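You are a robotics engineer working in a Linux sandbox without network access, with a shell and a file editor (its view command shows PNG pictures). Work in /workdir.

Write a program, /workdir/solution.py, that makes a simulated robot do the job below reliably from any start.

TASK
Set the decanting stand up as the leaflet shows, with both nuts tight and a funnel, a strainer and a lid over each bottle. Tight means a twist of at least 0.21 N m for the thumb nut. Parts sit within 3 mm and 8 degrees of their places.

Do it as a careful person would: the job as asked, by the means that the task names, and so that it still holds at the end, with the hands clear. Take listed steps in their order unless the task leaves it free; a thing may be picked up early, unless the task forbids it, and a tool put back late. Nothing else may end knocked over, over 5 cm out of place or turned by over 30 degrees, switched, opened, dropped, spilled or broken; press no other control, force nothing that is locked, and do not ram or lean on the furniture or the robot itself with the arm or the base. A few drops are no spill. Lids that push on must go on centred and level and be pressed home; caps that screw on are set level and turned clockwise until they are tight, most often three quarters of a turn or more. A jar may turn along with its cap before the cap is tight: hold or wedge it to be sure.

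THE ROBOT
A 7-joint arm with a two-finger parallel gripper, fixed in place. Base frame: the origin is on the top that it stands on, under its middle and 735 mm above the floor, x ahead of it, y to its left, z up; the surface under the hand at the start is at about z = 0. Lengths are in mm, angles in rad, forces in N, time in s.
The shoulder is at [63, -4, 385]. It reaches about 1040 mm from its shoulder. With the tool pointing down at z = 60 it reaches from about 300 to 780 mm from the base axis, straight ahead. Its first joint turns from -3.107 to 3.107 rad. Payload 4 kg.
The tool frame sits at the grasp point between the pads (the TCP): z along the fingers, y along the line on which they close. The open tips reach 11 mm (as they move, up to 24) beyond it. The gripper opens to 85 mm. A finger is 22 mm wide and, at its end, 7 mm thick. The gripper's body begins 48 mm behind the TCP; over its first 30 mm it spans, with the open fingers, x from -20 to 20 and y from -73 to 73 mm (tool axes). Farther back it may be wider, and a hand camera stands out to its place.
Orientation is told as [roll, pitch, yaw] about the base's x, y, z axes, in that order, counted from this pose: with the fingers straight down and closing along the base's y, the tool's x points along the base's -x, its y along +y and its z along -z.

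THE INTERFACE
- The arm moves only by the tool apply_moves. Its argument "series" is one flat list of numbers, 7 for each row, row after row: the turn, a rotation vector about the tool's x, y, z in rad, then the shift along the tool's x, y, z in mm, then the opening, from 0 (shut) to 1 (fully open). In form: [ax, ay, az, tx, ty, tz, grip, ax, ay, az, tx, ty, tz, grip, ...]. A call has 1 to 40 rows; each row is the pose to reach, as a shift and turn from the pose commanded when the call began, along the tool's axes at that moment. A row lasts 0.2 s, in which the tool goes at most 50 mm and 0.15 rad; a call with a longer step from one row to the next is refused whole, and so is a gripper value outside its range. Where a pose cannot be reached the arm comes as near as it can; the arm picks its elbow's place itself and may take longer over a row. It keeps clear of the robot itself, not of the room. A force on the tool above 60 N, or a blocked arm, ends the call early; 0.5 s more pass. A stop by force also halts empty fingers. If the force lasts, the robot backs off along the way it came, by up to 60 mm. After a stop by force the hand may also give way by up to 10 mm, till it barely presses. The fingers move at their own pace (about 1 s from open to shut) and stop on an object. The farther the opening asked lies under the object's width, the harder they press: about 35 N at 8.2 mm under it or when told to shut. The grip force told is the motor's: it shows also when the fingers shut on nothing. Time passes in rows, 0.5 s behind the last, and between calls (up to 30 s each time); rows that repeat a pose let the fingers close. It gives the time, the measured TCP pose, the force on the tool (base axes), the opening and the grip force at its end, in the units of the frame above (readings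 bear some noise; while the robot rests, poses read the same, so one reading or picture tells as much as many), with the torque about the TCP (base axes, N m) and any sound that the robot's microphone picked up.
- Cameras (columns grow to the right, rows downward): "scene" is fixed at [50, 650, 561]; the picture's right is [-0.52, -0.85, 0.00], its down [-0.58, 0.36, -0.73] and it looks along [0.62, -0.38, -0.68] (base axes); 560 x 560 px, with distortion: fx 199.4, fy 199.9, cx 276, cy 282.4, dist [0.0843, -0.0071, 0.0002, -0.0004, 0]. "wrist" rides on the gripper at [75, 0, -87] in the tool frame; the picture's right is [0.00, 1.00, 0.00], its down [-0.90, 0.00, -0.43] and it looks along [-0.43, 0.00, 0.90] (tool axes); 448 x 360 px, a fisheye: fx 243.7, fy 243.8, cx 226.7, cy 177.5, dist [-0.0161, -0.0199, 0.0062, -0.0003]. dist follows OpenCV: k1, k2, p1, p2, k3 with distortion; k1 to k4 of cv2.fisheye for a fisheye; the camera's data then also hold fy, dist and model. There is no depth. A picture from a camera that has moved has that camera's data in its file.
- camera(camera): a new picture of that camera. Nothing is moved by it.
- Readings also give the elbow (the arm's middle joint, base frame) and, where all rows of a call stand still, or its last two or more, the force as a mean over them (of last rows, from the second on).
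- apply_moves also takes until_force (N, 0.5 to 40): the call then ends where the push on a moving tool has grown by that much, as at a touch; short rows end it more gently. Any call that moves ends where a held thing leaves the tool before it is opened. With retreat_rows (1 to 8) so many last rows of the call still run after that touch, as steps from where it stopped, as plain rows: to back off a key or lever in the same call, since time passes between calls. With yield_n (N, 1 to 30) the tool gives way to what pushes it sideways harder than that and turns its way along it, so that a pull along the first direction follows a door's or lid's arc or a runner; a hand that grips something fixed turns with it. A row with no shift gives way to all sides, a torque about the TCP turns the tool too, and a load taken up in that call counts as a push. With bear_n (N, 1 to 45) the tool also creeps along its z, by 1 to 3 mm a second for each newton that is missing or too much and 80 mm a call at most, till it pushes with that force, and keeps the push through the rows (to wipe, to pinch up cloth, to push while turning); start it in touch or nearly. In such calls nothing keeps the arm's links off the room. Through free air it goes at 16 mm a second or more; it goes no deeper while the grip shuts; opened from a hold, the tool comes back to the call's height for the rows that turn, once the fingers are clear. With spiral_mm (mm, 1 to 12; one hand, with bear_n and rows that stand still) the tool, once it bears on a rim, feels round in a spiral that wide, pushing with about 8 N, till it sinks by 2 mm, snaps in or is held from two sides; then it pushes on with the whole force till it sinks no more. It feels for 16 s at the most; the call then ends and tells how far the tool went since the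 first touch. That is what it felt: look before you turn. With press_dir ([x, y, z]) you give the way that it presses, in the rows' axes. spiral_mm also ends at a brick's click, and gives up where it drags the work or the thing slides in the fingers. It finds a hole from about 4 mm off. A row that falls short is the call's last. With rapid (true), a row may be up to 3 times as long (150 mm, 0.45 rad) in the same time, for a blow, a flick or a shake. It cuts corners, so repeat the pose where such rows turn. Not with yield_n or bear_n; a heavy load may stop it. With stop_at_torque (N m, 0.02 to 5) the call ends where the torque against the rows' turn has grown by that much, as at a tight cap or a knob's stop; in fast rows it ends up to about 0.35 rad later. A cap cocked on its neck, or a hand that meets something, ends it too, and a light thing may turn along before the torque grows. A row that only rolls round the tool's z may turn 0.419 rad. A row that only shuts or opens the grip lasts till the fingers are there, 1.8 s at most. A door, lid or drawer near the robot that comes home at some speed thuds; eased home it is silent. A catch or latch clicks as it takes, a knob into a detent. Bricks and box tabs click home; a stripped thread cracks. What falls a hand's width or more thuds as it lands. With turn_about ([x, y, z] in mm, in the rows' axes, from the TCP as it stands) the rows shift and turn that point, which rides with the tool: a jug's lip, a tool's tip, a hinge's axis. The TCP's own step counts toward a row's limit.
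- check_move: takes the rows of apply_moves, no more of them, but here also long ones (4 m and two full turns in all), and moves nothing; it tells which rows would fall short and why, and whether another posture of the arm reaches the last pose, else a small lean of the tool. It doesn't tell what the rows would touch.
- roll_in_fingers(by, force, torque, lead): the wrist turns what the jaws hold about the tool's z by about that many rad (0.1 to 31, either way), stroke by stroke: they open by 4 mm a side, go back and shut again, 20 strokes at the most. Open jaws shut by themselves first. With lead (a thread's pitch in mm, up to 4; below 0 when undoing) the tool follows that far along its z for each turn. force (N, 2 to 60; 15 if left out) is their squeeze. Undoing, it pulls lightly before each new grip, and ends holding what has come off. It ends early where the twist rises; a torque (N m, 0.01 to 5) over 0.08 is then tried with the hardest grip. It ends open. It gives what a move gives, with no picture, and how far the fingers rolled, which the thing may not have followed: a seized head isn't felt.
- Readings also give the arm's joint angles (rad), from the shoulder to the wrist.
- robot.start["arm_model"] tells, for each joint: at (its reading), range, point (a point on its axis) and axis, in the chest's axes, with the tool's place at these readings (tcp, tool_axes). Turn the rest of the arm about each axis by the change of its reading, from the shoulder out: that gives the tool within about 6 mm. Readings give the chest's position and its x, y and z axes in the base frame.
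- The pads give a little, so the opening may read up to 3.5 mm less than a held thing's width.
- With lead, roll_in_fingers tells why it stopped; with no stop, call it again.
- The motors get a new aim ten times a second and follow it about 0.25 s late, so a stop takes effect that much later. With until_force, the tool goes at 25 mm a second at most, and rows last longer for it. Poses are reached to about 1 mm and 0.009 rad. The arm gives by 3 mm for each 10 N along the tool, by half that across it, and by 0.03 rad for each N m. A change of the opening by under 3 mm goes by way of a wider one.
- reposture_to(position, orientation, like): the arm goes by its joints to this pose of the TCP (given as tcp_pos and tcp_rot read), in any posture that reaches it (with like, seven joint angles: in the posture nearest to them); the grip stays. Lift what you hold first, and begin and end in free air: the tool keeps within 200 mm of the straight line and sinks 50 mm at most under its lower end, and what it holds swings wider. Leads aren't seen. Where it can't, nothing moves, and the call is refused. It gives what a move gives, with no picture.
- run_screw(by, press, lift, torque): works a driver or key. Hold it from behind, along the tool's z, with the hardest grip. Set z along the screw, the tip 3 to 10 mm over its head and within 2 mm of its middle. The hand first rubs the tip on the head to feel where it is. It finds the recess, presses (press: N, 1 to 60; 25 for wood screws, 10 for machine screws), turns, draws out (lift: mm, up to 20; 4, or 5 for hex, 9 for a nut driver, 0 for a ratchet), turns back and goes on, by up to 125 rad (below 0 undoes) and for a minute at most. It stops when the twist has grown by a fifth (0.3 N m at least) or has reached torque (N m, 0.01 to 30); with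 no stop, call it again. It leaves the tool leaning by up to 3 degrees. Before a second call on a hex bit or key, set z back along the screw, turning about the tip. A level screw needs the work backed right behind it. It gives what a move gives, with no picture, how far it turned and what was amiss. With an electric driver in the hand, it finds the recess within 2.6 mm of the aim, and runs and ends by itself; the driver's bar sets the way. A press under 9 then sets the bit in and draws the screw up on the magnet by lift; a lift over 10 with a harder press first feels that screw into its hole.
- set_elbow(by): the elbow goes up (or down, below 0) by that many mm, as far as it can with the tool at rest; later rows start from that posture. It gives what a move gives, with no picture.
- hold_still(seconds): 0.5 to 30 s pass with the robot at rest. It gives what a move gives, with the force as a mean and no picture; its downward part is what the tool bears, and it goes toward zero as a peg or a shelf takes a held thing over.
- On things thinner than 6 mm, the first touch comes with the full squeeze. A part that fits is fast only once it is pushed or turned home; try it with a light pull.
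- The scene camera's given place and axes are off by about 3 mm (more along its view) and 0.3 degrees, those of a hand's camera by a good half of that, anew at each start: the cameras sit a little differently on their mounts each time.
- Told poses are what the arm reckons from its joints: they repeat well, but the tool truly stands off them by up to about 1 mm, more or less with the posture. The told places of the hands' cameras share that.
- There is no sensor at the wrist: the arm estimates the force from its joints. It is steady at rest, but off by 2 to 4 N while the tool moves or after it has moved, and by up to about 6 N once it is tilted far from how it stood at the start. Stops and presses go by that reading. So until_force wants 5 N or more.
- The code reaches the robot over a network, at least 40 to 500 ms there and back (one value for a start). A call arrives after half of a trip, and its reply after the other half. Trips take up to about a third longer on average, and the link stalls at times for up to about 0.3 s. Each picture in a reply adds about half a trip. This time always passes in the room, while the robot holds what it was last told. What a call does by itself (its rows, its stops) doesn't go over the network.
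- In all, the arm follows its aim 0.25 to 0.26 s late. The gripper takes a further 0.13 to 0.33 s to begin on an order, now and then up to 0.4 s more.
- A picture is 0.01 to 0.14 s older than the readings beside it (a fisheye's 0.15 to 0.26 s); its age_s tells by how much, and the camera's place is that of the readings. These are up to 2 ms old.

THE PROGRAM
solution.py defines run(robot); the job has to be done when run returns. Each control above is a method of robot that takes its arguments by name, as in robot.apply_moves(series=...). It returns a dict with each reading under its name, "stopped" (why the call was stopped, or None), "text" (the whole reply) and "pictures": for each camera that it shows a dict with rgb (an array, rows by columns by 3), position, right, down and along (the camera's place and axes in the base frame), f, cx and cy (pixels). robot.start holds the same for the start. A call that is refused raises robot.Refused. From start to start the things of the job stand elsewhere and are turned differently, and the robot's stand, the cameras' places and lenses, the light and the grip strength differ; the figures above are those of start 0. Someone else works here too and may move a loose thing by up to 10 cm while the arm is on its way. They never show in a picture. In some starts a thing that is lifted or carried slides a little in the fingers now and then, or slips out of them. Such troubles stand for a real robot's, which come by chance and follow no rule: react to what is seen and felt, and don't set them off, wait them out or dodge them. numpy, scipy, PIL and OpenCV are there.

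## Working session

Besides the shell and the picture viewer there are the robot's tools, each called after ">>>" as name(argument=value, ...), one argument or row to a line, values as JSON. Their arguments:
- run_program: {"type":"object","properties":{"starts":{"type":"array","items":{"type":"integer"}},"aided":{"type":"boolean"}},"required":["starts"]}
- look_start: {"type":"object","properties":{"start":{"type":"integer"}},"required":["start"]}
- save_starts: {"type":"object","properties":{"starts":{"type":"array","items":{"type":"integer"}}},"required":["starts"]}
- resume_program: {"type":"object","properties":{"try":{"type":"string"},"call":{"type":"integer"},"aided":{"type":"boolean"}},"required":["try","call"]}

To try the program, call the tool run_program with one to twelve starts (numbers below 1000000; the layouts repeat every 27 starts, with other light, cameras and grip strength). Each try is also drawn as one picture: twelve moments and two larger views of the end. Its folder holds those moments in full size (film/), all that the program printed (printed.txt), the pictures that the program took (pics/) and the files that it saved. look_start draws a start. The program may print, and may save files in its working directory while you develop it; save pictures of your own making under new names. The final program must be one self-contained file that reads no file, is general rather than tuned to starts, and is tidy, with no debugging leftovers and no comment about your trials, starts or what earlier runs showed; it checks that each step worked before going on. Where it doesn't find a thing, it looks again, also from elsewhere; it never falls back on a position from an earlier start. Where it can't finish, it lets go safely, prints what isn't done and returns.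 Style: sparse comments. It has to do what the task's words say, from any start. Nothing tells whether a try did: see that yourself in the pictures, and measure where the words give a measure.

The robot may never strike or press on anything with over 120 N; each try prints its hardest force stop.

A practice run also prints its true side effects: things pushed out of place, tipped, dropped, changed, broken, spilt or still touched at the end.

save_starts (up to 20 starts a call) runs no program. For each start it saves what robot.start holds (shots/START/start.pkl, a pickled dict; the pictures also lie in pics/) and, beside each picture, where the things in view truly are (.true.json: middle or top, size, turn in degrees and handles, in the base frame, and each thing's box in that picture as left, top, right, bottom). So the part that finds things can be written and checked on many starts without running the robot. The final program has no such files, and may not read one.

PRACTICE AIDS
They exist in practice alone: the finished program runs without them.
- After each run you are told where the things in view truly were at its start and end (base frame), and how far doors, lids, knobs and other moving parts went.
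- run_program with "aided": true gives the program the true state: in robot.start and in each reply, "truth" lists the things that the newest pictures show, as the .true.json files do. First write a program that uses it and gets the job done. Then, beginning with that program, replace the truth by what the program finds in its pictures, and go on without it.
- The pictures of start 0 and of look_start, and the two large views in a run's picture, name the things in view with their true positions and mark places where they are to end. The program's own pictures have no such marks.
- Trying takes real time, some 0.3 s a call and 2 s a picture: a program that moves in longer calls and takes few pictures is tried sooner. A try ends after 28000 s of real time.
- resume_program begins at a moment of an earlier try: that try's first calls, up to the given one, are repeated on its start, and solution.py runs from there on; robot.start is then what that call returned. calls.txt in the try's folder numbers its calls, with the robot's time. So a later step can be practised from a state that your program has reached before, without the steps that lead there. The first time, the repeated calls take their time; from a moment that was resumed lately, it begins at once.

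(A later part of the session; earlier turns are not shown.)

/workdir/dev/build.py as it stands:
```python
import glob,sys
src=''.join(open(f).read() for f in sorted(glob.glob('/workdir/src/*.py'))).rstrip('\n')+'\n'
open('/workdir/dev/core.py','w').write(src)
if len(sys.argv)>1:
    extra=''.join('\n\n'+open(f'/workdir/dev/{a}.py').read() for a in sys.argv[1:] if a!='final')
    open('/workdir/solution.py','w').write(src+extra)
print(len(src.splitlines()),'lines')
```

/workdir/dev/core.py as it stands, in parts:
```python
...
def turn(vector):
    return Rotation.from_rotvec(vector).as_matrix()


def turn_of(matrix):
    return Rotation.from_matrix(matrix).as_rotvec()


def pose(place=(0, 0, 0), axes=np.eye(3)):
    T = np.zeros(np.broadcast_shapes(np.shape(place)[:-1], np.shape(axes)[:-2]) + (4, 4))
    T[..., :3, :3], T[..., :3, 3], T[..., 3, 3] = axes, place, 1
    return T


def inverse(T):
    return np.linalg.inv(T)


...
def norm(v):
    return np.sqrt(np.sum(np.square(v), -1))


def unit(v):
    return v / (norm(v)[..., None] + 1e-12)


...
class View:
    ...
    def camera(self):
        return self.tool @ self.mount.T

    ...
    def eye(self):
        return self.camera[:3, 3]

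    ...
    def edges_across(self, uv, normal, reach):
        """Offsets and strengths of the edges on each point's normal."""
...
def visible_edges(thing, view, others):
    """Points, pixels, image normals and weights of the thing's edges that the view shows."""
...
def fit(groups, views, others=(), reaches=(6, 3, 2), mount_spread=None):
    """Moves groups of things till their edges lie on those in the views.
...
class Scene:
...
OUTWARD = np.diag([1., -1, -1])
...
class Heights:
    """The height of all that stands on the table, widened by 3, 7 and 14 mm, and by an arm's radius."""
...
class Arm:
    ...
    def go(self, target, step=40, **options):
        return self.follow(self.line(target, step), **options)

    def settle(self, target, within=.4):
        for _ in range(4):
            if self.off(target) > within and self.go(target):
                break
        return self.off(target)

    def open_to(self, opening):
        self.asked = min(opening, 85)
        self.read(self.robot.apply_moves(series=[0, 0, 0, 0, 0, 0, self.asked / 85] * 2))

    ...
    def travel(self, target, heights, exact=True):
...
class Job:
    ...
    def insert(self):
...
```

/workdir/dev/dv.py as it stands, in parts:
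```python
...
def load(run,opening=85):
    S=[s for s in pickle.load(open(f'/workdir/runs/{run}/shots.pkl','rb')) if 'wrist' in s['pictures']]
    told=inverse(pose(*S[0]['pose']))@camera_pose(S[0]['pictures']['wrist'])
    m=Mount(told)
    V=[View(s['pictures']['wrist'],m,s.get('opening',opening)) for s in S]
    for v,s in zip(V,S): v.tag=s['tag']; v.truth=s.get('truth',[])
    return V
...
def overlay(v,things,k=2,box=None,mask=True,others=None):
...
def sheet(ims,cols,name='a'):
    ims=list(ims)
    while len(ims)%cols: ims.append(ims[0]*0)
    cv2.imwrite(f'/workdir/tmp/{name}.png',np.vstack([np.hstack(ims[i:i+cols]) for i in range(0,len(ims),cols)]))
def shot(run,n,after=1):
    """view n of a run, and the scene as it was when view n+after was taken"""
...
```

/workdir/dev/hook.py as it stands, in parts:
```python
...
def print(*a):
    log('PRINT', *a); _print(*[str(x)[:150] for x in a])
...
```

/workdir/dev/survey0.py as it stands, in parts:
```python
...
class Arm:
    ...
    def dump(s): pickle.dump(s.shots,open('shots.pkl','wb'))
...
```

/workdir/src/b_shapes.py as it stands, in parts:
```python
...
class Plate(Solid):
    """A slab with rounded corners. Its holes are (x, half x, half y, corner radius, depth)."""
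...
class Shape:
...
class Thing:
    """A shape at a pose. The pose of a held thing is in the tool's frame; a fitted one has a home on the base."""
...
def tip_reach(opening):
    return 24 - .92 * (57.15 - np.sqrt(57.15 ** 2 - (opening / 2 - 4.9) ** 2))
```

View /workdir/tmp/a.png

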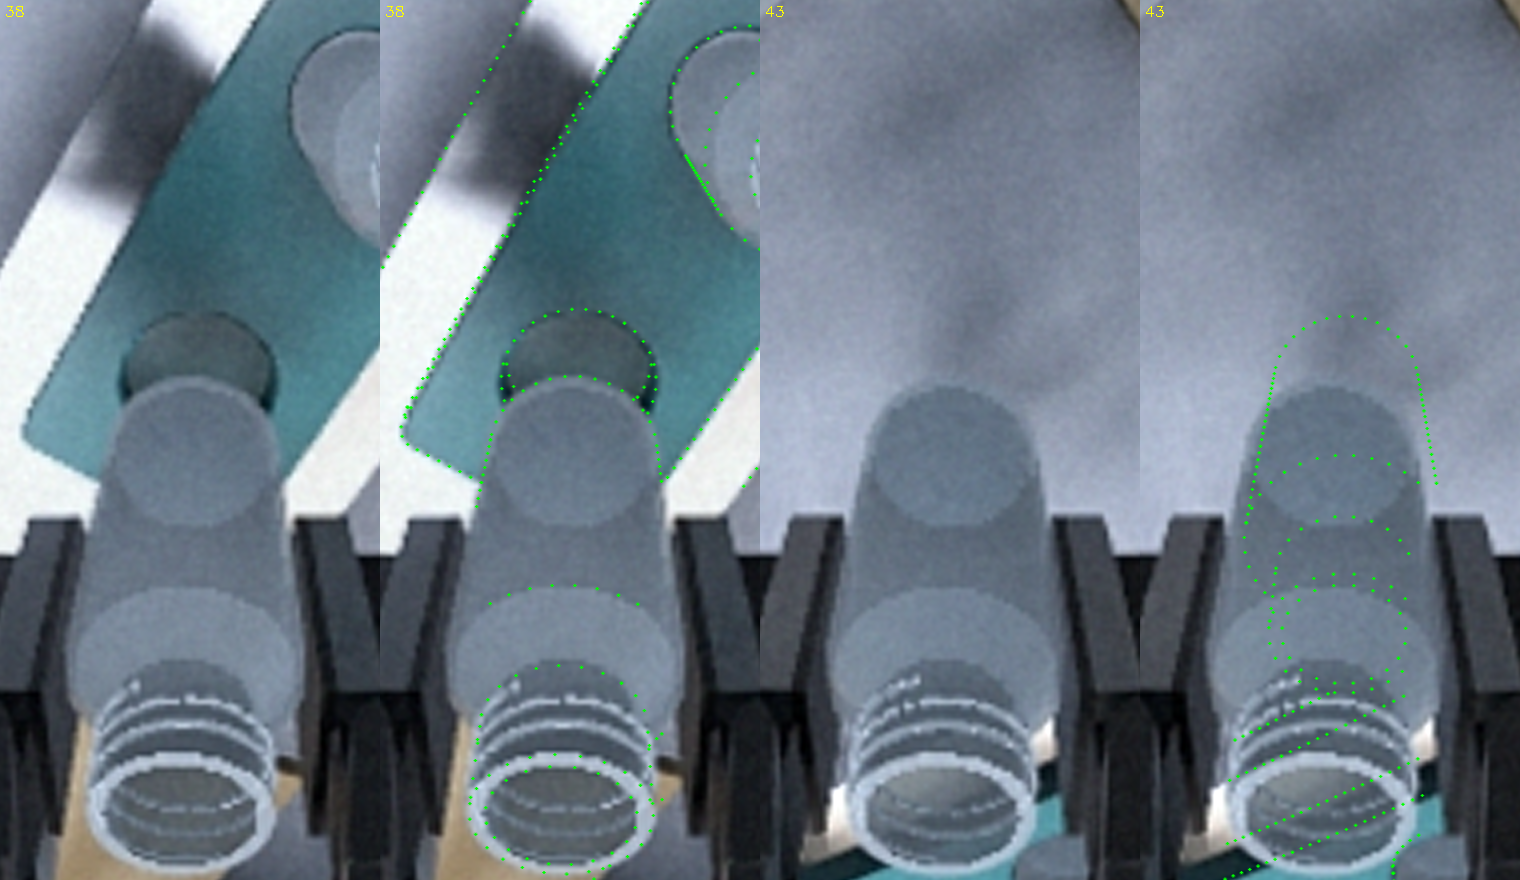

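```bash
cd /workdir; cat > tmp/f1.py <<'E'
import sys; sys.path.insert(0,'/workdir/dev')
from dv import *
def pads(hx=11,y0=42.5,y1=49.5,z0=-27,z1=11): return Shape('pads','black',*(Plate(hx,(y1-y0)/2,0,z0,z1,at=(0,s*(y0+y1)/2),step=1.5) for s in (-1,1)))
ims=[]
for n in (5,16):
    v,S=shot('013_start4',n,20-n); print(v.mount.T[:3,3]-v.mount.told[:3,3],turn_of(v.mount.told[:3,:3].T@v.mount.T[:3,:3])*1000)
    v.free[:]=True; v.rgb=np.clip((v.rgb/255)**.55*255,0,255).astype('u1')
    im=overlay(v,[Thing(pads(),pose(),True)] if n==16 else [],5,None,False); ims.append(im[170*5:320*5,70*5:380*5])
sheet(ims,1)
E
python3 tmp/f1.py
```

```text
[-2.12  2.1   0.34] [0.9  2.91 2.8 ]
[-2.12  2.1   0.34] [0.9  2.91 2.8 ]
```

View /workdir/tmp/a.png

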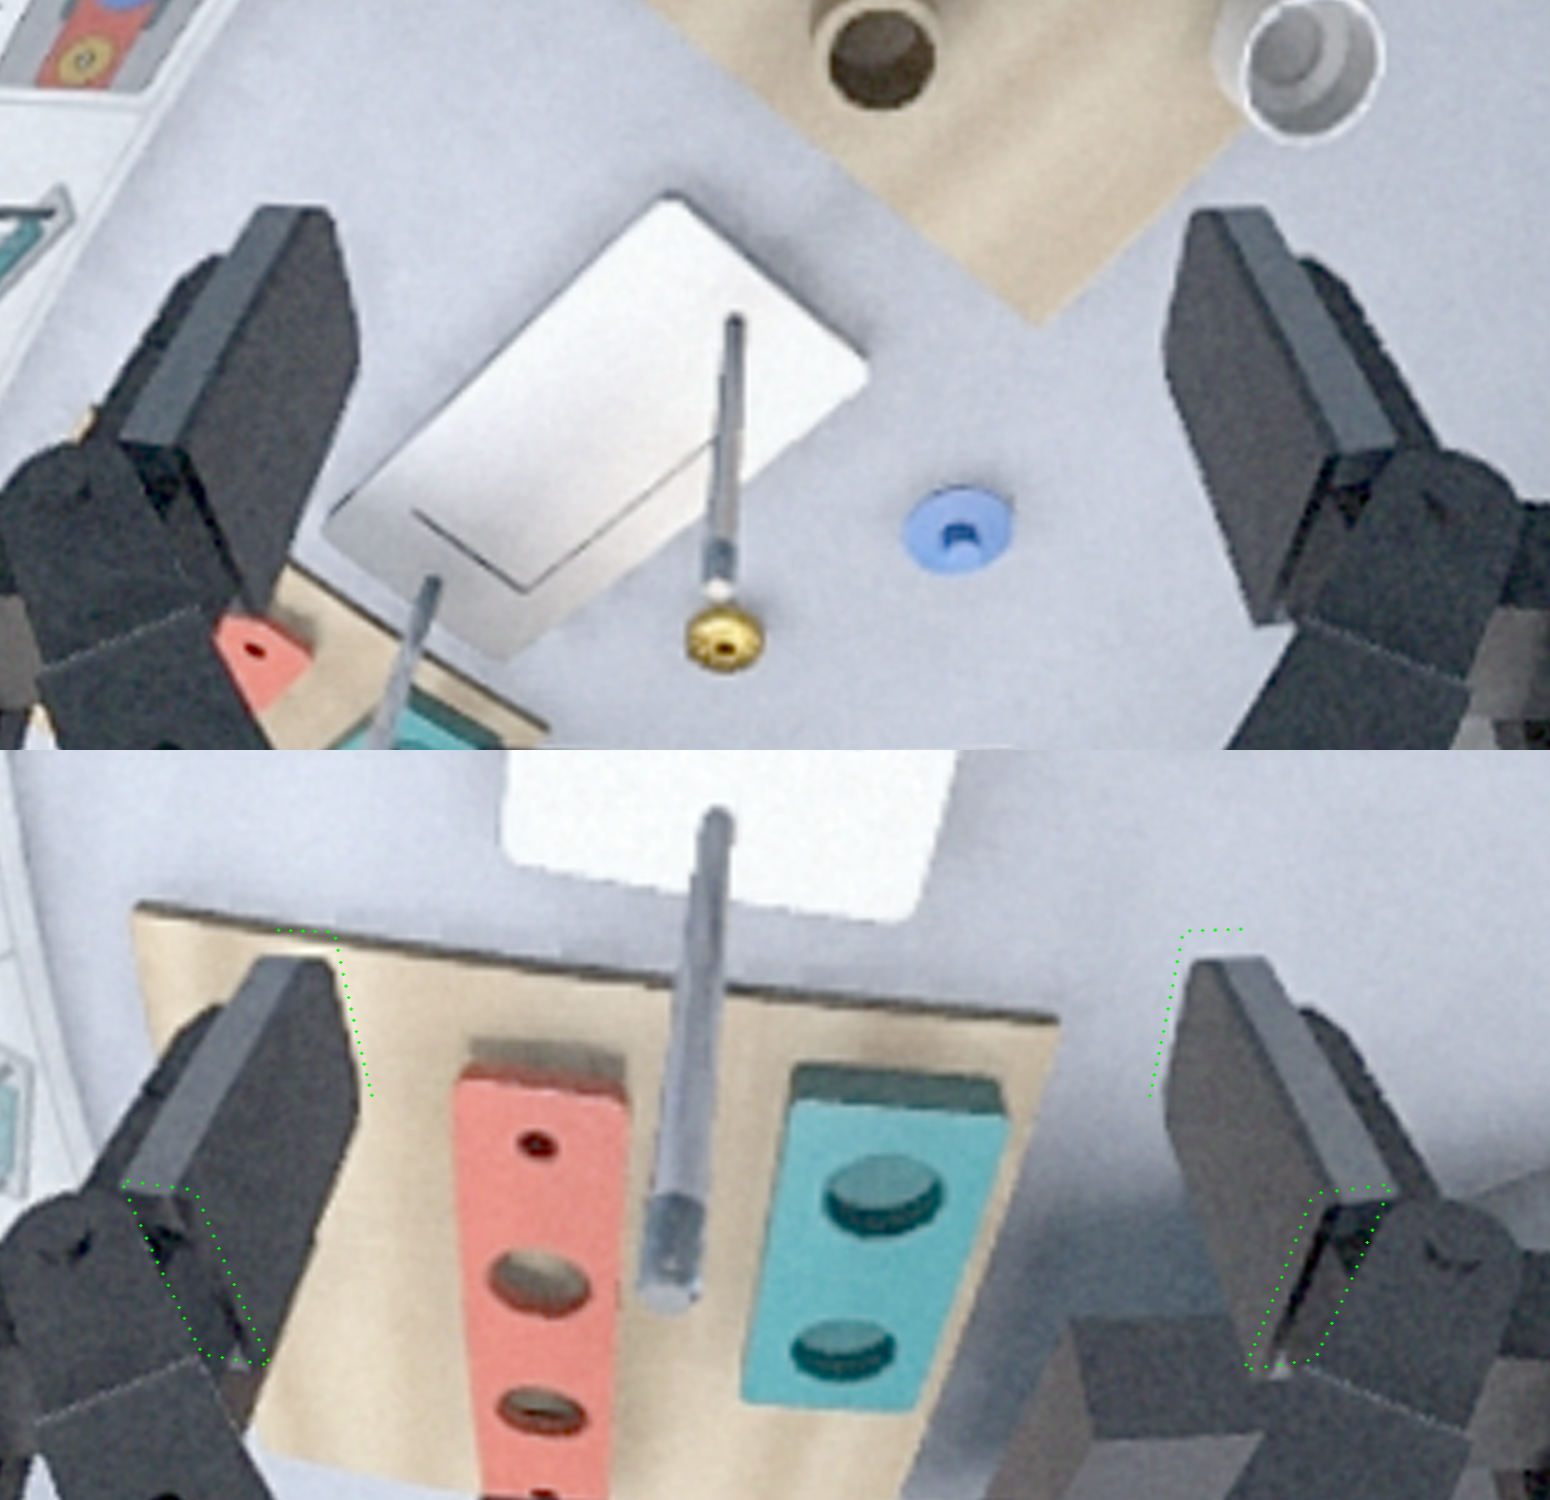

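```bash
cd /workdir; cat > dev/probe.py <<'E'
def run(robot):
    import pickle
    np.set_printoptions(precision=2, suppress=True)
    arm = Arm(robot); S = Scene(); H = Heights(S); out = []; f = open('log.txt', 'w')
    for p, ops in (([450, 60, 60], (85, 70, 55, 42, 30, 14, 0)), ([350, -50, 60], (85, 30)), ([650, -50, 60], (85, 30))):
        T = pose(p, OUTWARD); arm.travel(T, H)
        for o in ops:
            arm.open_to(o); out.append((robot.camera(camera='wrist')['pictures']['wrist'], arm.opening))
            arm.settle(pose([p[0], p[1], tip_reach(o) + 6], OUTWARD))
            arm.go(pose([p[0], p[1], 0], OUTWARD), 1, until_force=5)
            print(p, o, arm.opening, 'touch', arm.tool[2, 3].round(2), 'model', round(tip_reach(o), 2), arm.reply['contact_force'], file=f)
            arm.go(T)
    def err(T):
        s = inverse(T) @ arm.tool; return np.r_[s[:3, 3], 100 * turn_of(s[:3, :3])]
    for p, yaw in (([300, 250, 260], 0), ([380, 150, 230], 1.5), ([260, 330, 250], -1)):
        T = pose(p, turn(Z * yaw) @ OUTWARD); arm.travel(pose(Z * 22) @ T, H); print('hover', err(pose(Z * 22) @ T), file=f)
        for k in range(5):
            arm.go(T); print(' ', k, err(T), file=f)
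        for k in range(1, 4):
            U = pose(-Z * 4 * k) @ T; arm.go(U, 1.5, until_force=7); print('  down', err(U), file=f)
        for d in ([.9, 0, 0], [-.9, 0, 0], [0, .9, 0]):
            V = U @ pose(d); arm.go(pose(Z * 3) @ V); a = err(pose(Z * 3) @ V); arm.go(V, 1.5, until_force=7); print('  hop', a, err(V), file=f)
    pickle.dump(out, open('pads.pkl', 'wb'))
E
python3 dev/build.py probe
```

```text
1494 lines
```

>>> run_program(
  starts=[4],
  aided=true,
)

```text
start 4: the program ran to its end; ended at 188 s after 136 calls; force stops 0; side effects: none; picture: runs/014_start4/film.png
truly, at the start (base frame, mm): steel stand base middle [284.0, 297.0, 70.0], turned -3.0 degrees; bottle nest middle [80.0, 252.0, 16.0], turned 0.0 degrees; funnel bar middle [35.0, 335.0, 21.0], turned 0.0 degrees; spacer sleeve middle [110.0, 412.0, 59.0], turned 0.0 degrees; open frosted bottle middle [646.0, 231.0, 48.0], turned 48.0 degrees; cup funnel middle [551.0, 597.0, 31.0], turned 157.0 degrees; strainer cup middle [727.0, 215.0, 15.0], turned 86.0 degrees; dust lid middle [266.0, 407.0, 11.0], turned 106.0 degrees; spacer sleeve middle [50.0, 412.0, 59.0], turned 0.0 degrees; open frosted bottle middle [606.0, 376.0, 48.0], turned -71.0 degrees; cup funnel middle [542.0, 248.0, 39.0], turned 21.0 degrees; strainer cup middle [661.0, 138.0, 15.0], turned -2.0 degrees; dust lid middle [349.0, 175.0, 11.0], turned -85.0 degrees; thumb nut middle [254.0, 203.0, 7.0], turned -93.0 degrees; thumb nut middle [-59.0, 496.0, 7.0], turned 99.0 degrees; second decanting stand parts board middle [545.0, 330.0, 25.0], turned 0.0 degrees
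truly, at the end (base frame, mm): steel stand base middle [284.0, 297.0, 70.0], turned -3.0 degrees; bottle nest middle [80.0, 252.0, 16.0], turned 0.0 degrees; funnel bar middle [35.0, 335.0, 21.0], turned 0.0 degrees; spacer sleeve middle [110.0, 412.0, 59.0], turned 0.0 degrees; open frosted bottle middle [646.0, 231.0, 48.0], turned 48.0 degrees; cup funnel middle [551.0, 597.0, 31.0], turned 157.0 degrees; strainer cup middle [727.0, 215.0, 15.0], turned 86.0 degrees; dust lid middle [266.0, 407.0, 11.0], turned 106.0 degrees; spacer sleeve middle [50.0, 412.0, 59.0], turned 0.0 degrees; open frosted bottle middle [606.0, 376.0, 48.0], turned -71.0 degrees; cup funnel middle [542.0, 248.0, 39.0], turned 21.0 degrees; strainer cup middle [661.0, 138.0, 15.0], turned -2.0 degrees; dust lid middle [349.0, 175.0, 11.0], turned -85.0 degrees; thumb nut middle [254.0, 203.0, 7.0], turned -93.0 degrees; thumb nut middle [-59.0, 496.0, 7.0], turned 99.0 degrees; decanting stand leaflet middle [239.0, 574.0, 133.0], turned 0.0 degrees
```

```bash
cd /workdir; cat runs/014_start4/log.txt
```

```text
[450, 60, 60] 85 85.0 touch 10.9 model 11.02 [-1.7, -0.6, 0.6]
[450, 60, 60] 70 70.3 touch 16.6 model 16.12 [-0.6, 0.6, 1.5]
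[450, 60, 60] 55 55.3 touch 20.0 model 19.71 [-0.7, -0.4, 1.2]
[450, 60, 60] 42 42.3 touch 22.5 model 21.87 [-1.2, -0.2, 1.8]
[450, 60, 60] 30 30.4 touch 23.6 model 23.17 [-0.2, 0.6, 0.6]
[450, 60, 60] 14 14.0 touch 24.5 model 23.96 [0.1, 0.1, -0.2]
[450, 60, 60] 0 0.0 touch 24.0 model 23.81 [-1.9, -1.1, -0.3]
[350, -50, 60] 85 85.0 touch 10.9 model 11.02 [-0.9, -1.2, 0.4]
[350, -50, 60] 30 29.7 touch 23.4 model 23.17 [-0.1, 0.9, 0.7]
[650, -50, 60] 85 85.0 touch 11.0 model 11.02 [-0.9, 1.6, 1.6]
[650, -50, 60] 30 30.1 touch 23.9 model 23.17 [-1.5, 1.1, 0.5]
hover [-0.8   1.5  -0.5  -0.   -0.2  -0.16]
  0 [ 0.4   0.4   0.2  -0.   -0.3  -0.16]
  1 [-0.3  -0.6   0.   -0.   -0.2  -0.36]
  2 [ 0.2   0.2  -0.1   0.4   0.3   0.56]
  3 [-0.2   0.1  -0.1  -0.2   0.2  -0.04]
  4 [-0.2   0.1  -0.2  -0.2   0.2  -0.04]
  down [ 0.   -0.3   0.4  -0.2   0.2  -0.04]
  down [ 0.9  -0.4  -0.1   0.2  -0.5   0.06]
  down [-0.7   0.1  -0.3  -0.    0.3   0.04]
  hop [-0.3   0.6   0.   -0.    0.3   0.04] [ 0.   -0.3   0.7   0.2  -0.5  -0.06]
  hop [ 0.8  -0.4  -0.8   0.    0.4  -0.06] [-0.2   0.4   0.5   0.2  -0.5  -0.04]
  hop [-0.3  -0.2  -0.4   0.    0.4  -0.06] [-0.4   0.   -0.2  -0.2   0.2  -0.06]
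hover [-0.56  0.54  0.6   0.2   0.2   0.64]
  0 [ 0.08 -0.31  0.    0.2   0.2  -0.26]
  1 [-0.02 -0.3   0.1   0.2   0.2  -0.26]
  2 [ 0.08 -0.31  0.2   0.3  -0.7  -0.26]
  3 [-0.04  0.81  0.2  -0.7   0.   -0.26]
  4 [0.01 0.1  0.3  0.2  0.2  0.54]
  down [-0.    0.   -0.5   0.3   0.2  -0.26]
  down [ 0.38 -0.33 -0.7  -0.2  -0.    0.24]
  down [-0.33 -0.38  0.8  -0.2  -0.    0.24]
  hop [-0.24  0.76 -0.3  -0.2   0.   -0.46] [-0.13 -0.46  0.2   0.    0.    0.24]
  hop [-0.29  0.18  0.3   0.    0.    0.44] [ 0.73  0.41 -0.8   0.    0.   -0.46]
  hop [ 0.13 -0.51  0.3   0.    0.   -0.56] [-0.06 -0.39 -0.2   0.    0.    0.24]
hover [ 0.06 -1.39 -0.1  -0.4   0.2   0.36]
  0 [ 0.62  0.52  0.7  -0.   -0.2  -0.04]
  1 [ 0.13 -0.39 -0.4   0.2  -0.2  -0.04]
  2 [-0.63  0.43 -0.6  -0.   -0.2  -0.04]
  3 [ 0.05 -0.44  0.5  -0.5   0.4   0.06]
  4 [ 0.11 -0.17  0.7  -0.   -0.2  -0.04]
  down [ 0.25  0.16  0.   -0.   -0.2  -0.04]
  down [ 0.2   0.25  0.   -0.   -0.2  -0.04]
  down [-0.02  0.22 -0.5   0.7   0.5  -0.04]
  hop [-0.21 -0.15  0.   -0.7   0.4  -0.04] [-0.29 -0.2  -0.5   0.   -0.2   0.06]
  hop [ 0.29 -0.16  0.3   0.2  -0.2   0.06] [-0.48  0.66  0.7   0.   -0.2   0.06]
  hop [ 0.54 -0.08 -0.6   0.2  -0.2   0.06] [ 0.12 -0.35  0.3   0.   -0.2   0.06]
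```

>>> save_starts(
  starts=[60,61,62,63,64,65,66,67,68,69,70,71,72,73,74,75,76,77,78,79],
)

```text
shots/60: start.pkl, pics/000_scene.true.json, pics/000_wrist.true.json
shots/61: start.pkl, pics/000_scene.true.json, pics/000_wrist.true.json
shots/62: start.pkl, pics/000_scene.true.json, pics/000_wrist.true.json
shots/63: start.pkl, pics/000_scene.true.json, pics/000_wrist.true.json
shots/64: start.pkl, pics/000_scene.true.json, pics/000_wrist.true.json
shots/65: start.pkl, pics/000_scene.true.json, pics/000_wrist.true.json
shots/66: start.pkl, pics/000_scene.true.json, pics/000_wrist.true.json
shots/67: start.pkl, pics/000_scene.true.json, pics/000_wrist.true.json
shots/68: start.pkl, pics/000_scene.true.json, pics/000_wrist.true.json
shots/69: start.pkl, pics/000_scene.true.json, pics/000_wrist.true.json
shots/70: start.pkl, pics/000_scene.true.json, pics/000_wrist.true.json
shots/71: start.pkl, pics/000_scene.true.json, pics/000_wrist.true.json
shots/72: start.pkl, pics/000_scene.true.json, pics/000_wrist.true.json
shots/73: start.pkl, pics/000_scene.true.json, pics/000_wrist.true.json
shots/74: start.pkl, pics/000_scene.true.json, pics/000_wrist.true.json
shots/75: start.pkl, pics/000_scene.true.json, pics/000_wrist.true.json
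shots/76: start.pkl, pics/000_scene.true.json, pics/000_wrist.true.json
shots/77: start.pkl, pics/000_scene.true.json, pics/000_wrist.true.json
shots/78: start.pkl, pics/000_scene.true.json, pics/000_wrist.true.json
shots/79: start.pkl, pics/000_scene.true.json, pics/000_wrist.true.json
```

>>> save_starts(
  starts=[80,81,82,83,84,85,86,87,88,89,90,91,92,93,94,95,96,97,98,99],
)

```text
shots/80: start.pkl, pics/000_scene.true.json, pics/000_wrist.true.json
shots/81: start.pkl, pics/000_scene.true.json, pics/000_wrist.true.json
shots/82: start.pkl, pics/000_scene.true.json, pics/000_wrist.true.json
shots/83: start.pkl, pics/000_scene.true.json, pics/000_wrist.true.json
shots/84: start.pkl, pics/000_scene.true.json, pics/000_wrist.true.json
shots/85: start.pkl, pics/000_scene.true.json, pics/000_wrist.true.json
shots/86: start.pkl, pics/000_scene.true.json, pics/000_wrist.true.json
shots/87: start.pkl, pics/000_scene.true.json, pics/000_wrist.true.json
shots/88: start.pkl, pics/000_scene.true.json, pics/000_wrist.true.json
shots/89: start.pkl, pics/000_scene.true.json, pics/000_wrist.true.json
shots/90: start.pkl, pics/000_scene.true.json, pics/000_wrist.true.json
shots/91: start.pkl, pics/000_scene.true.json, pics/000_wrist.true.json
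shots/92: start.pkl, pics/000_scene.true.json, pics/000_wrist.true.json
shots/93: start.pkl, pics/000_scene.true.json, pics/000_wrist.true.json
shots/94: start.pkl, pics/000_scene.true.json, pics/000_wrist.true.json
shots/95: start.pkl, pics/000_scene.true.json, pics/000_wrist.true.json
shots/96: start.pkl, pics/000_scene.true.json, pics/000_wrist.true.json
shots/97: start.pkl, pics/000_scene.true.json, pics/000_wrist.true.json
shots/98: start.pkl, pics/000_scene.true.json, pics/000_wrist.true.json
shots/99: start.pkl, pics/000_scene.true.json, pics/000_wrist.true.json
```

```bash
cd /workdir; cat > tmp/f2.py <<'E'
import sys,glob; sys.path.insert(0,'/workdir/dev')
from dv import *
V=[]
for f in sorted(glob.glob('shots/*/start.pkl')):
    d=pickle.load(open(f,'rb'))
    class R: start=d
    a=Arm(R); v=View(d['pictures']['wrist'],a.mount,85); v.free[:]=True; v.s=f.split('/')[1]; v.colours=None; V.append(v)
print(len(V),np.std([v.mount.told[:3,3] for v in V],0),np.mean([v.mount.told[:3,3] for v in V],0))
class Lines(Solid):
    def __init__(s,p):
        h,t,tip,back,front=p; P=[];T=[]
        for sg in (-1,1):
            for a,b in (((front,h,tip),(back,h,tip)),((back,h,tip),(back,h,tip-24)),((front,h+1,tip),(front,t,tip)),((front,t,tip),(front,t,tip-7))):
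                a,b=np.array(a)*[1,sg,1],np.array(b)*[1,sg,1]; n=int(norm(b-a)/1.5); P.append(a+np.outer((np.arange(n)+.5)/n,b-a)); T.append(np.tile(unit(b-a),(n,1)))
        s.skin=np.vstack(P); s.T=np.vstack(T)
    def outline(s,eye): return s.skin,s.T,np.ones(len(s.skin))
    def hides(s,p,e): return np.zeros(len(p),bool)
def mk(p): return Thing(Shape('p','black',Lines(p)),pose(),True)
p=np.array([42.7,50,7.,-11,11])
def score(t):
    s=0
    for v in V:
        _,uv,nr,w=visible_edges(t,v,[]); o,st=v.edges_across(uv,nr,2); s+=np.mean((st*np.exp(-.5*(o/.6)**2)).max(1))
    return s/len(V)
for it in range(5):
    t=mk(p); D=[]
    for v in V:
        v.mount.T=v.mount.told.copy(); fit([([t],(1e-3,)*3+(1e-6,)*3)],[v],[],(10,6,3,2),(2,2,3,.003,.003,.003)); D.append(np.r_[(v.mount.T-v.mount.told)[:3,3],1000*turn_of(v.mount.told[:3,:3].T@v.mount.T[:3,:3])])
    D=np.array(D); print(p,'mean',D.mean(0),'sd',D.std(0),round(score(t),3))
    for v in V: v.mount.T[:3,3]-=D.mean(0)[:3]
    m=D.mean(0); p+=[0,0,-m[2],-m[0],-m[0]]
    for k in (0,1,3,4,2):
        e=np.eye(5)[k]; p=p+e*max(np.arange(-.6,.61,.15),key=lambda d:score(mk(p+e*d)))
print({v.s:d[:3].round(1).tolist() for v,d in zip(V,D) if v.s in '4 10 13 15 5 6 8 12 14 17 19 2 21 24 26 7 9'.split()})
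v=V[0]; sheet([overlay(v,[t],5,None,False)[170*5:320*5,70*5:380*5]],1)
E
OPENBLAS_NUM_THREADS=1 python3 tmp/f2.py
```

```text
73 [0.74 0.74 0.19] [ 75.13   0.   -87.86]
[ 42.7  50.    7.  -11.   11. ] mean [-0.09  0.35 -3.36 -0.38  0.16  0.06] sd [1.72 1.23 1.84 0.3  0.39 0.45] 0.687
[ 42.7   49.4   10.21 -10.61  10.49] mean [-0.    0.35 -0.3  -0.11  0.19  0.14] sd [1.73 1.22 1.84 0.32 0.41 0.42] 0.784
[ 42.7   49.55  10.21 -10.61  10.34] mean [ 0.07  0.35 -0.19 -0.04  0.18  0.14] sd [1.73 1.22 1.81 0.31 0.4  0.38] 0.78
[ 42.7   49.7    9.95 -10.53   9.67] mean [ 0.12  0.35 -0.33 -0.1   0.18  0.07] sd [1.72 1.22 1.85 0.32 0.41 0.5 ] 0.778
[ 42.7   50.3   10.28 -10.65   9.1 ] mean [-0.04  0.35 -0.13 -0.12  0.19  0.1 ] sd [1.75 1.22 1.86 0.35 0.42 0.64] 0.85
{'10': [-0.9, 2.2, -0.9], '12': [-0.9, 1.3, -0.1], '13': [-1.1, -1.4, -2.7], '14': [1.3, 1.7, 0.9], '15': [0.4, 1.1, -0.0], '17': [-0.7, 1.2, -2.3], '19': [-0.2, 1.1, -1.8], '2': [2.5, 0.2, 2.3], '21': [0.1, 1.8, 2.7], '24': [-2.2, -0.6, 1.3], '26': [1.9, -1.3, -1.0], '4': [-2.4, 2.1, 2.0], '5': [-2.7, 0.0, -0.5], '6': [-1.8, 1.5, 0.2], '7': [0.1, -1.4, -2.1], '8': [0.2, 1.5, -1.2], '9': [1.4, 1.5, -3.7]}
```

```bash
cd /workdir && ls && wc -l src/*.py && cat dev/build.py && cat src/a_geom.py src/b_shapes.py
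```

```text
dev
pics
runs
shots
solution.py
src
start0
tmp
   73 src/a_geom.py
  217 src/b_shapes.py
  188 src/c_view.py
  178 src/d_search.py
  137 src/e_scene.py
  120 src/f_room.py
  110 src/g_arm.py
  146 src/h_plan.py
  325 src/i_job.py
 1494 total
import glob,sys
src=''.join(open(f).read() for f in sorted(glob.glob('/workdir/src/*.py'))).rstrip('\n')+'\n'
open('/workdir/dev/core.py','w').write(src)
if len(sys.argv)>1:
    extra=''.join('\n\n'+open(f'/workdir/dev/{a}.py').read() for a in sys.argv[1:] if a!='final')
    open('/workdir/solution.py','w').write(src+extra)
print(len(src.splitlines()),'lines')
"""Sets up the decanting stand: finds the parts with the hand camera and fits them in the leaflet's order."""
import collections
import functools
import itertools

import cv2
import numpy as np
from scipy.spatial.transform import Rotation

cv2.setNumThreads(1)
X, Y, Z = np.eye(3)
TAU = 2 * np.pi


# ---------------------------------------------------------------- poses

def turn(vector):
    return Rotation.from_rotvec(vector).as_matrix()


def turn_of(matrix):
    return Rotation.from_matrix(matrix).as_rotvec()


def pose(place=(0, 0, 0), axes=np.eye(3)):
    T = np.zeros(np.broadcast_shapes(np.shape(place)[:-1], np.shape(axes)[:-2]) + (4, 4))
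    T[..., :3, :3], T[..., :3, 3], T[..., 3, 3] = axes, place, 1
    return T


def inverse(T):
    return np.linalg.inv(T)


def moved(T, points):
    points = np.asarray(points)
    shift = T[..., None, :3, 3] if points.ndim > 1 else T[..., :3, 3]
    return points @ np.swapaxes(T[..., :3, :3], -1, -2) + shift


def norm(v):
    return np.sqrt(np.sum(np.square(v), -1))


def unit(v):
    return v / (norm(v)[..., None] + 1e-12)


def wrap(angle):
    return (angle + np.pi) % TAU - np.pi


def heading(angle):
    return np.stack([np.cos(angle), np.sin(angle), 0 * angle], -1)


def tipped(axis):
    """The least turn that takes z to the axis."""
    hinge = np.cross(Z, axis) + 1e-9 * X
    return turn(unit(hinge) * np.arctan2(norm(hinge), axis[..., 2])[..., None])


def yaw_of(T):
    return np.arctan2(T[..., 1, 0], T[..., 0, 0])


def grid(*axes):
    return np.stack(np.meshgrid(*axes, indexing='ij'), -1).reshape(-1, len(axes))


def span(low, high, step):
    return np.linspace(low, high, int(np.ceil(abs(high - low) / step)) + 1)


# ---------------------------------------------------------------- shapes

def loop(half_x, half_y, corner, step):
    """Points round a rounded rectangle and its outward normals."""
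    signs = np.array([[1, 1, 0], [-1, 1, 0], [-1, -1, 0], [1, -1, 0]])
    hubs = signs * [half_x - corner, half_y - corner, 0]
    points, normals = [], []
    for k in range(4):
        n = max(round(corner * TAU / 4 / step), 3 if corner > 3 else 0)
        normals.append(heading((k + (np.arange(n) + .5) / max(n, 1)) * TAU / 4))
        points.append(hubs[k] + corner * normals[-1])
        side = hubs[(k + 1) % 4] - hubs[k]
        n = round(norm(side) / step)
        normals.append(heading(np.full(n, (k + 1) * TAU / 4)))
        points.append(hubs[k] + corner * normals[-1] + np.outer((np.arange(n) + .5) / max(n, 1), side))
    return np.vstack(points), np.vstack(normals)


class Solid:
    """Has edges: rows of point, tangent and the normals of the two faces that meet there."""

    def outline(self, eye):
        point, tangent, first, second = np.swapaxes(self.edges, 0, 1)
        facing = [np.sum((eye - point) * normal, 1) > 0 for normal in (first, second)]
        seen = facing[0] | facing[1]
        return point[seen], tangent[seen], np.where(facing[0] & facing[1], .6, 1)[seen]


class Lathe(Solid):
    """A turned solid, given by its half section (r, z), counter-clockwise."""

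    def __init__(self, section, at=(0, 0), step=2.5):
        self.at, self.step = np.array([*at, 0.]), step
        self.start = np.array(section, float)
        self.run = np.roll(self.start, -1, 0) - self.start
        self.normal = unit(self.run[:, ::-1] * [1, -1])
        edges, skin = [], []
        for (r, z), run, before, after in zip(self.start, self.run, np.roll(self.normal, 1, 0), self.normal):
            if r > 0 and before @ after < .9:
                point, out = loop(r, r, r, step)
                faces = [nr * out + nz * Z for nr, nz in (before, after)]
                edges.append(np.stack([self.at + point + z * Z, np.cross(Z, out), *faces], 1))
            for rr, zz in (r, z) + np.outer(span(0, 1, 2.5 / norm(run))[:-1], run):
                skin.append(self.at + heading(span(0, TAU, 2.5 / (rr + .1))) * rr + zz * Z)
        self.edges, self.skin = np.vstack(edges), np.vstack(skin)

    def outline(self, eye):
        parts = [super().outline(eye)]
        eye = eye - self.at
        for start, run, (nr, nz) in zip(self.start, self.run, self.normal):
            n = round(norm(run) / self.step)
            cos = (nr * start[0] - nz * (eye[2] - start[1])) / (nr * norm(eye[:2]) + 1e-9)
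            if nr > .1 and n and abs(cos) < 1:
                r, z = (start + np.outer((np.arange(n) + .5) / n, run)).T
                for out in heading(np.arctan2(eye[1], eye[0]) + np.arccos(cos) * np.array([-1, 1])):
                    tangent = np.tile(nr * Z - nz * out, (n, 1))
                    parts.append((self.at + np.outer(r, out) + np.outer(z, Z), tangent, np.ones(n)))
        return [np.concatenate(column) for column in zip(*parts)]

    def hides(self, points, eye):
        p, d = (points - self.at).T[:, :, None], unit(eye - points).T[:, :, None]
        nr, nz = self.normal.T
        offset = np.sum(self.normal * self.start, 1) - nz * p[2]
        a = nr ** 2 * (d[0] ** 2 + d[1] ** 2) - (nz * d[2]) ** 2 + 1e-12
        b = nr ** 2 * (p[0] * d[0] + p[1] * d[1]) + offset * nz * d[2]
        c = nr ** 2 * (p[0] ** 2 + p[1] ** 2) - offset ** 2
        t = (-b + np.sqrt(np.maximum(b * b - a * c, 0)) * np.array([-1, 1])[:, None, None]) / a
        r = np.hypot(p[0] + t * d[0], p[1] + t * d[1]) - self.start[:, 0]
        z = p[2] + t * d[2] - self.start[:, 1]
        share = (r * self.run[:, 0] + z * self.run[:, 1]) / norm(self.run) ** 2
        return ((t > .7) & (abs(r * nr + z * nz) < .01) & (share >= 0) & (share <= 1)).any((0, 2))


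class Plate(Solid):
    """A slab with rounded corners. Its holes are (x, half x, half y, corner radius, depth)."""

    def __init__(self, half_x, half_y, corner, foot, top, holes=(), at=(0, 0), step=2.5):
        self.at, self.holes = np.array([*at, 0.]), holes
        self.low, self.high = self.at + [-half_x, -half_y, foot], self.at + [half_x, half_y, top]
        point, out = loop(half_x, half_y, corner, step)
        rims = [(point + top * Z, out, Z), (point + foot * Z, out, -Z)]
        for x, *size, depth in holes:
            point, out = loop(*size, step)
            rims.append((point + [x, 0, top], -out, Z))
            rims.append((point + [x, 0, top - depth], -out, Z if depth < top - foot else -Z))
        self.edges = np.vstack([np.stack([self.at + point, np.cross(Z, out), out, cap + 0 * out], 1)
                                for point, out, cap in rims])
        self.skin = box_skin(self.low, self.high, 2.5)
        self.skin = self.skin[~self.in_hole(self.skin)]

    def in_hole(self, points):
        inside = np.zeros(points.shape[:-1], bool)
        for x, half_x, half_y, corner, depth in self.holes:
            off = np.maximum(abs(points[..., :2] - self.at[:2] - [x, 0]) - [half_x - corner, half_y - corner], 0)
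            inside |= (norm(off) < corner + .1) & (points[..., 2] > self.high[2] - depth - .1)
        return inside

    def hides(self, points, eye):
        d = unit(eye - points) + 1e-9
        ends = (np.array([self.low + .2, self.high - .2])[:, None] - points) / d
        enter, leave = np.maximum(ends.min(0).max(1), 0), ends.max(0).min(1)
        t = enter + np.linspace(0, 1, 4)[:, None] * (leave - enter)
        inside = points + t[..., None] * d
        corner = (abs(inside - (self.low + self.high) / 2) > (self.high - self.low) / 2 - 3)[..., :2].all(-1)
        return (leave > enter + .5) & ~(self.in_hole(inside) | corner).all(0)


def box_skin(low, high, step):
    axes = [span(a, b, step) for a, b in zip(low, high)]
    return np.vstack([grid(*axes[:k], [low[k], high[k]], *axes[k + 1:]) for k in range(3)])


class Shape:
    def __init__(self, name, colour, *solids, centre=None):
        self.name, self.colour, self.solids = name, colour, solids
        self.round = len(solids) == 1 and isinstance(solids[0], Lathe)
        self.skin = np.vstack([solid.skin for solid in solids])
        self.low, self.high = self.skin.min(0), self.skin.max(0)
        self.centre = (self.low + self.high) / 2 if centre is None else np.array(centre)
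        self.radius = norm(self.skin - self.centre).max()
        self.known = {}

    def hides(self, points, eye):
        return np.any([solid.hides(points, eye) for solid in self.solids], 0)

    def outline(self, eye):
        """The edges seen from the eye: points, tangents and weights."""
        columns = [np.concatenate(c) for c in zip(*(solid.outline(eye) for solid in self.solids))]
        seen = ~self.hides(columns[0], eye)
        return [column[seen] for column in columns]

    def sketch(self, eye):
        """A thinned outline for searching, shared among like views."""
        ray = eye - self.centre
        rise, bearing = np.arctan2(ray[2], norm(ray[:2])), np.arctan2(ray[1], ray[0])
        key = round(rise / .06), 0 if self.round else round(bearing / .15), round(np.log(norm(ray)) / .3)
            way = heading(key[1] * .15) * np.cos(key[0] * .06) + Z * np.sin(key[0] * .06)
            columns = self.outline(self.centre + way * np.exp(key[2] * .3))
            pick = np.linspace(0, len(columns[0]) - 1, 60 if self.round else 110).astype(int)
            self.known[key] = [column[pick] for column in columns]
        points, tangents, weights = self.known[key]
        cos, sin = (np.cos(bearing), np.sin(bearing)) if self.round else (1, 0)
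        spin = np.array([[cos, sin, 0], [-sin, cos, 0], [0, 0, 1]])
        return points @ spin, tangents @ spin, weights


def tube(outer, inner, foot, top, **where):
    return Lathe([(inner, foot), (outer, foot), (outer, top), (inner, top)], **where)


def bores(x, radius, depth):
    return [(side * x, radius, radius, radius, depth) for side in (-1, 1)]


POST_X, BOTTLE_X, POST_TOP, BOARD_TOP, RIB_TOP = 82, 31, 139, 8, 17
BASE = Shape('base', 'grey', Plate(100, 45, 5, 0, 14, [(0, 61, 27, 1, 4)]),
             *(tube(4, 0, 14, POST_TOP, at=(x, 0)) for x in (-POST_X, POST_X)))
NEST = Shape('nest', 'teal', Plate(60, 26, 4, 0, 16, bores(BOTTLE_X, 15, 13)))
BAR = Shape('bar', 'red', Plate(100, 21, 5, 0, 8, bores(BOTTLE_X, 14, 8) + bores(POST_X, 4.75, 8)))
SLEEVE = Shape('sleeve', 'black', tube(8.9, 5.2, 0, 102))
NUT = Shape('nut', 'brass', Lathe([(4.2, 0), (9, 0), (9, 4.5), (14.9, 4.5), (14.9, 14), (4.2, 14)]))
BOTTLE = Shape('bottle', 'grey', Lathe([(0, 0), (14, 0), (14, 59), (9.1, 66.7), (9.1, 80), (7.5, 80), (7.5, 2), (0, 2)]))
FUNNEL = Shape('funnel', 'grey', Lathe([(3.5, 0), (5, 0), (5, 28), (13, 40), (21.5, 40), (21.5, 62), (19.3, 62),
                                        (19.3, 42), (12, 42), (3.5, 28)]))
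STRAINER = Shape('strainer', 'grey', Lathe([(0, 0), (18.5, 0), (18.5, 29), (16.9, 29), (16.9, 1.5), (0, 1.5)]))
LID = Shape('lid', 'blue', Lathe([(0, 0), (16, 0), (16, 7), (20, 7), (20, 10), (7, 10), (7, 22), (0, 22)]))
SLAB = Plate(120, 115, 0, 0, BOARD_TOP, step=6)
PEG_BOARD = Shape('board', 'wood', SLAB, *(tube(3.5, 0, 8, 24, at=(x, 82)) for x in (15, 75)),
                  *(Plate(4, 18, 0, 8, RIB_TOP, at=(x, 5)) for x in (-57, 57)))
TUBE_BOARD = Shape('board', 'wood', SLAB, *(tube(17.5, 14, 8, 49, at=(x, -3)) for x in (-80, 0)),
                   *(tube(19, 15.5, 8, 15, at=(x, 80)) for x in (-60, 30)))
LEAFLET = Shape('leaflet', 'red', Plate(210, 152, 0, -3, -1, at=(0, 152), step=6),
                Plate(69, 31, 4, -1, 0, bores(21, 13.5, .1), at=(125, 47), step=6), centre=(125, 47, 0))
MAST = (-57, 170)
PEDESTAL = Shape('robot', 'black', Plate(105, 216, 0, 68, 101, at=(15, 0), step=8), tube(48, 0, 101, 400, at=(60, 0)),
                 tube(45, 0, 101, 108, at=MAST), tube(28, 0, 101, 600, at=MAST))
LEAFLET_SLOPE = np.radians(60)
STEPS = (NEST, BOTTLE, BOTTLE, SLEEVE, SLEEVE, BAR, NUT, NUT, FUNNEL, FUNNEL, STRAINER, STRAINER, LID, LID)


class Thing:
    """A shape at a pose. The pose of a held thing is in the tool's frame; a fitted one has a home on the base."""

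    def __init__(self, shape, T, held=False, home=None):
        self.shape, self.T, self.held, self.home = shape, T, held, home

    @property
    def centre(self):
        return moved(self.T, self.shape.centre)

    @property
    def axis(self):
        return self.T[:3, 2]

    @property
    def tilt(self):
        return np.arccos(min(self.T[2, 2], 1))

    def seen_at(self, view):
        return view.tool @ self.T if self.held else self.T


def hand_boxes(opening):
    """The hand as boxes (low and high corner) in the tool's frame."""
    h, tip = opening / 2, tip_reach(opening)
    side = [((-11, h, tip - 7), (11, h + 7, tip)), ((-11, h, tip - 38), (11, h + 13.5, tip - 7)),
            ((-14, h, tip - 58), (14, h + 32, tip - 38)), ((-19, 0, -100), (19, 65 + opening / 7, -48))]
    other = [((a[0], -b[1], a[2]), (b[0], -a[1], b[2])) for a, b in side]
    rest = [((-58, -19, -120), (-28, 19, -80)), ((38, -16, -140), (104, 16, -80)), ((36, -48, -200), (90, 48, -138))]
    return np.array(side + other + rest, float)


def tip_reach(opening):
    return 24 - .92 * (57.15 - np.sqrt(57.15 ** 2 - (opening / 2 - 4.9) ** 2))
```

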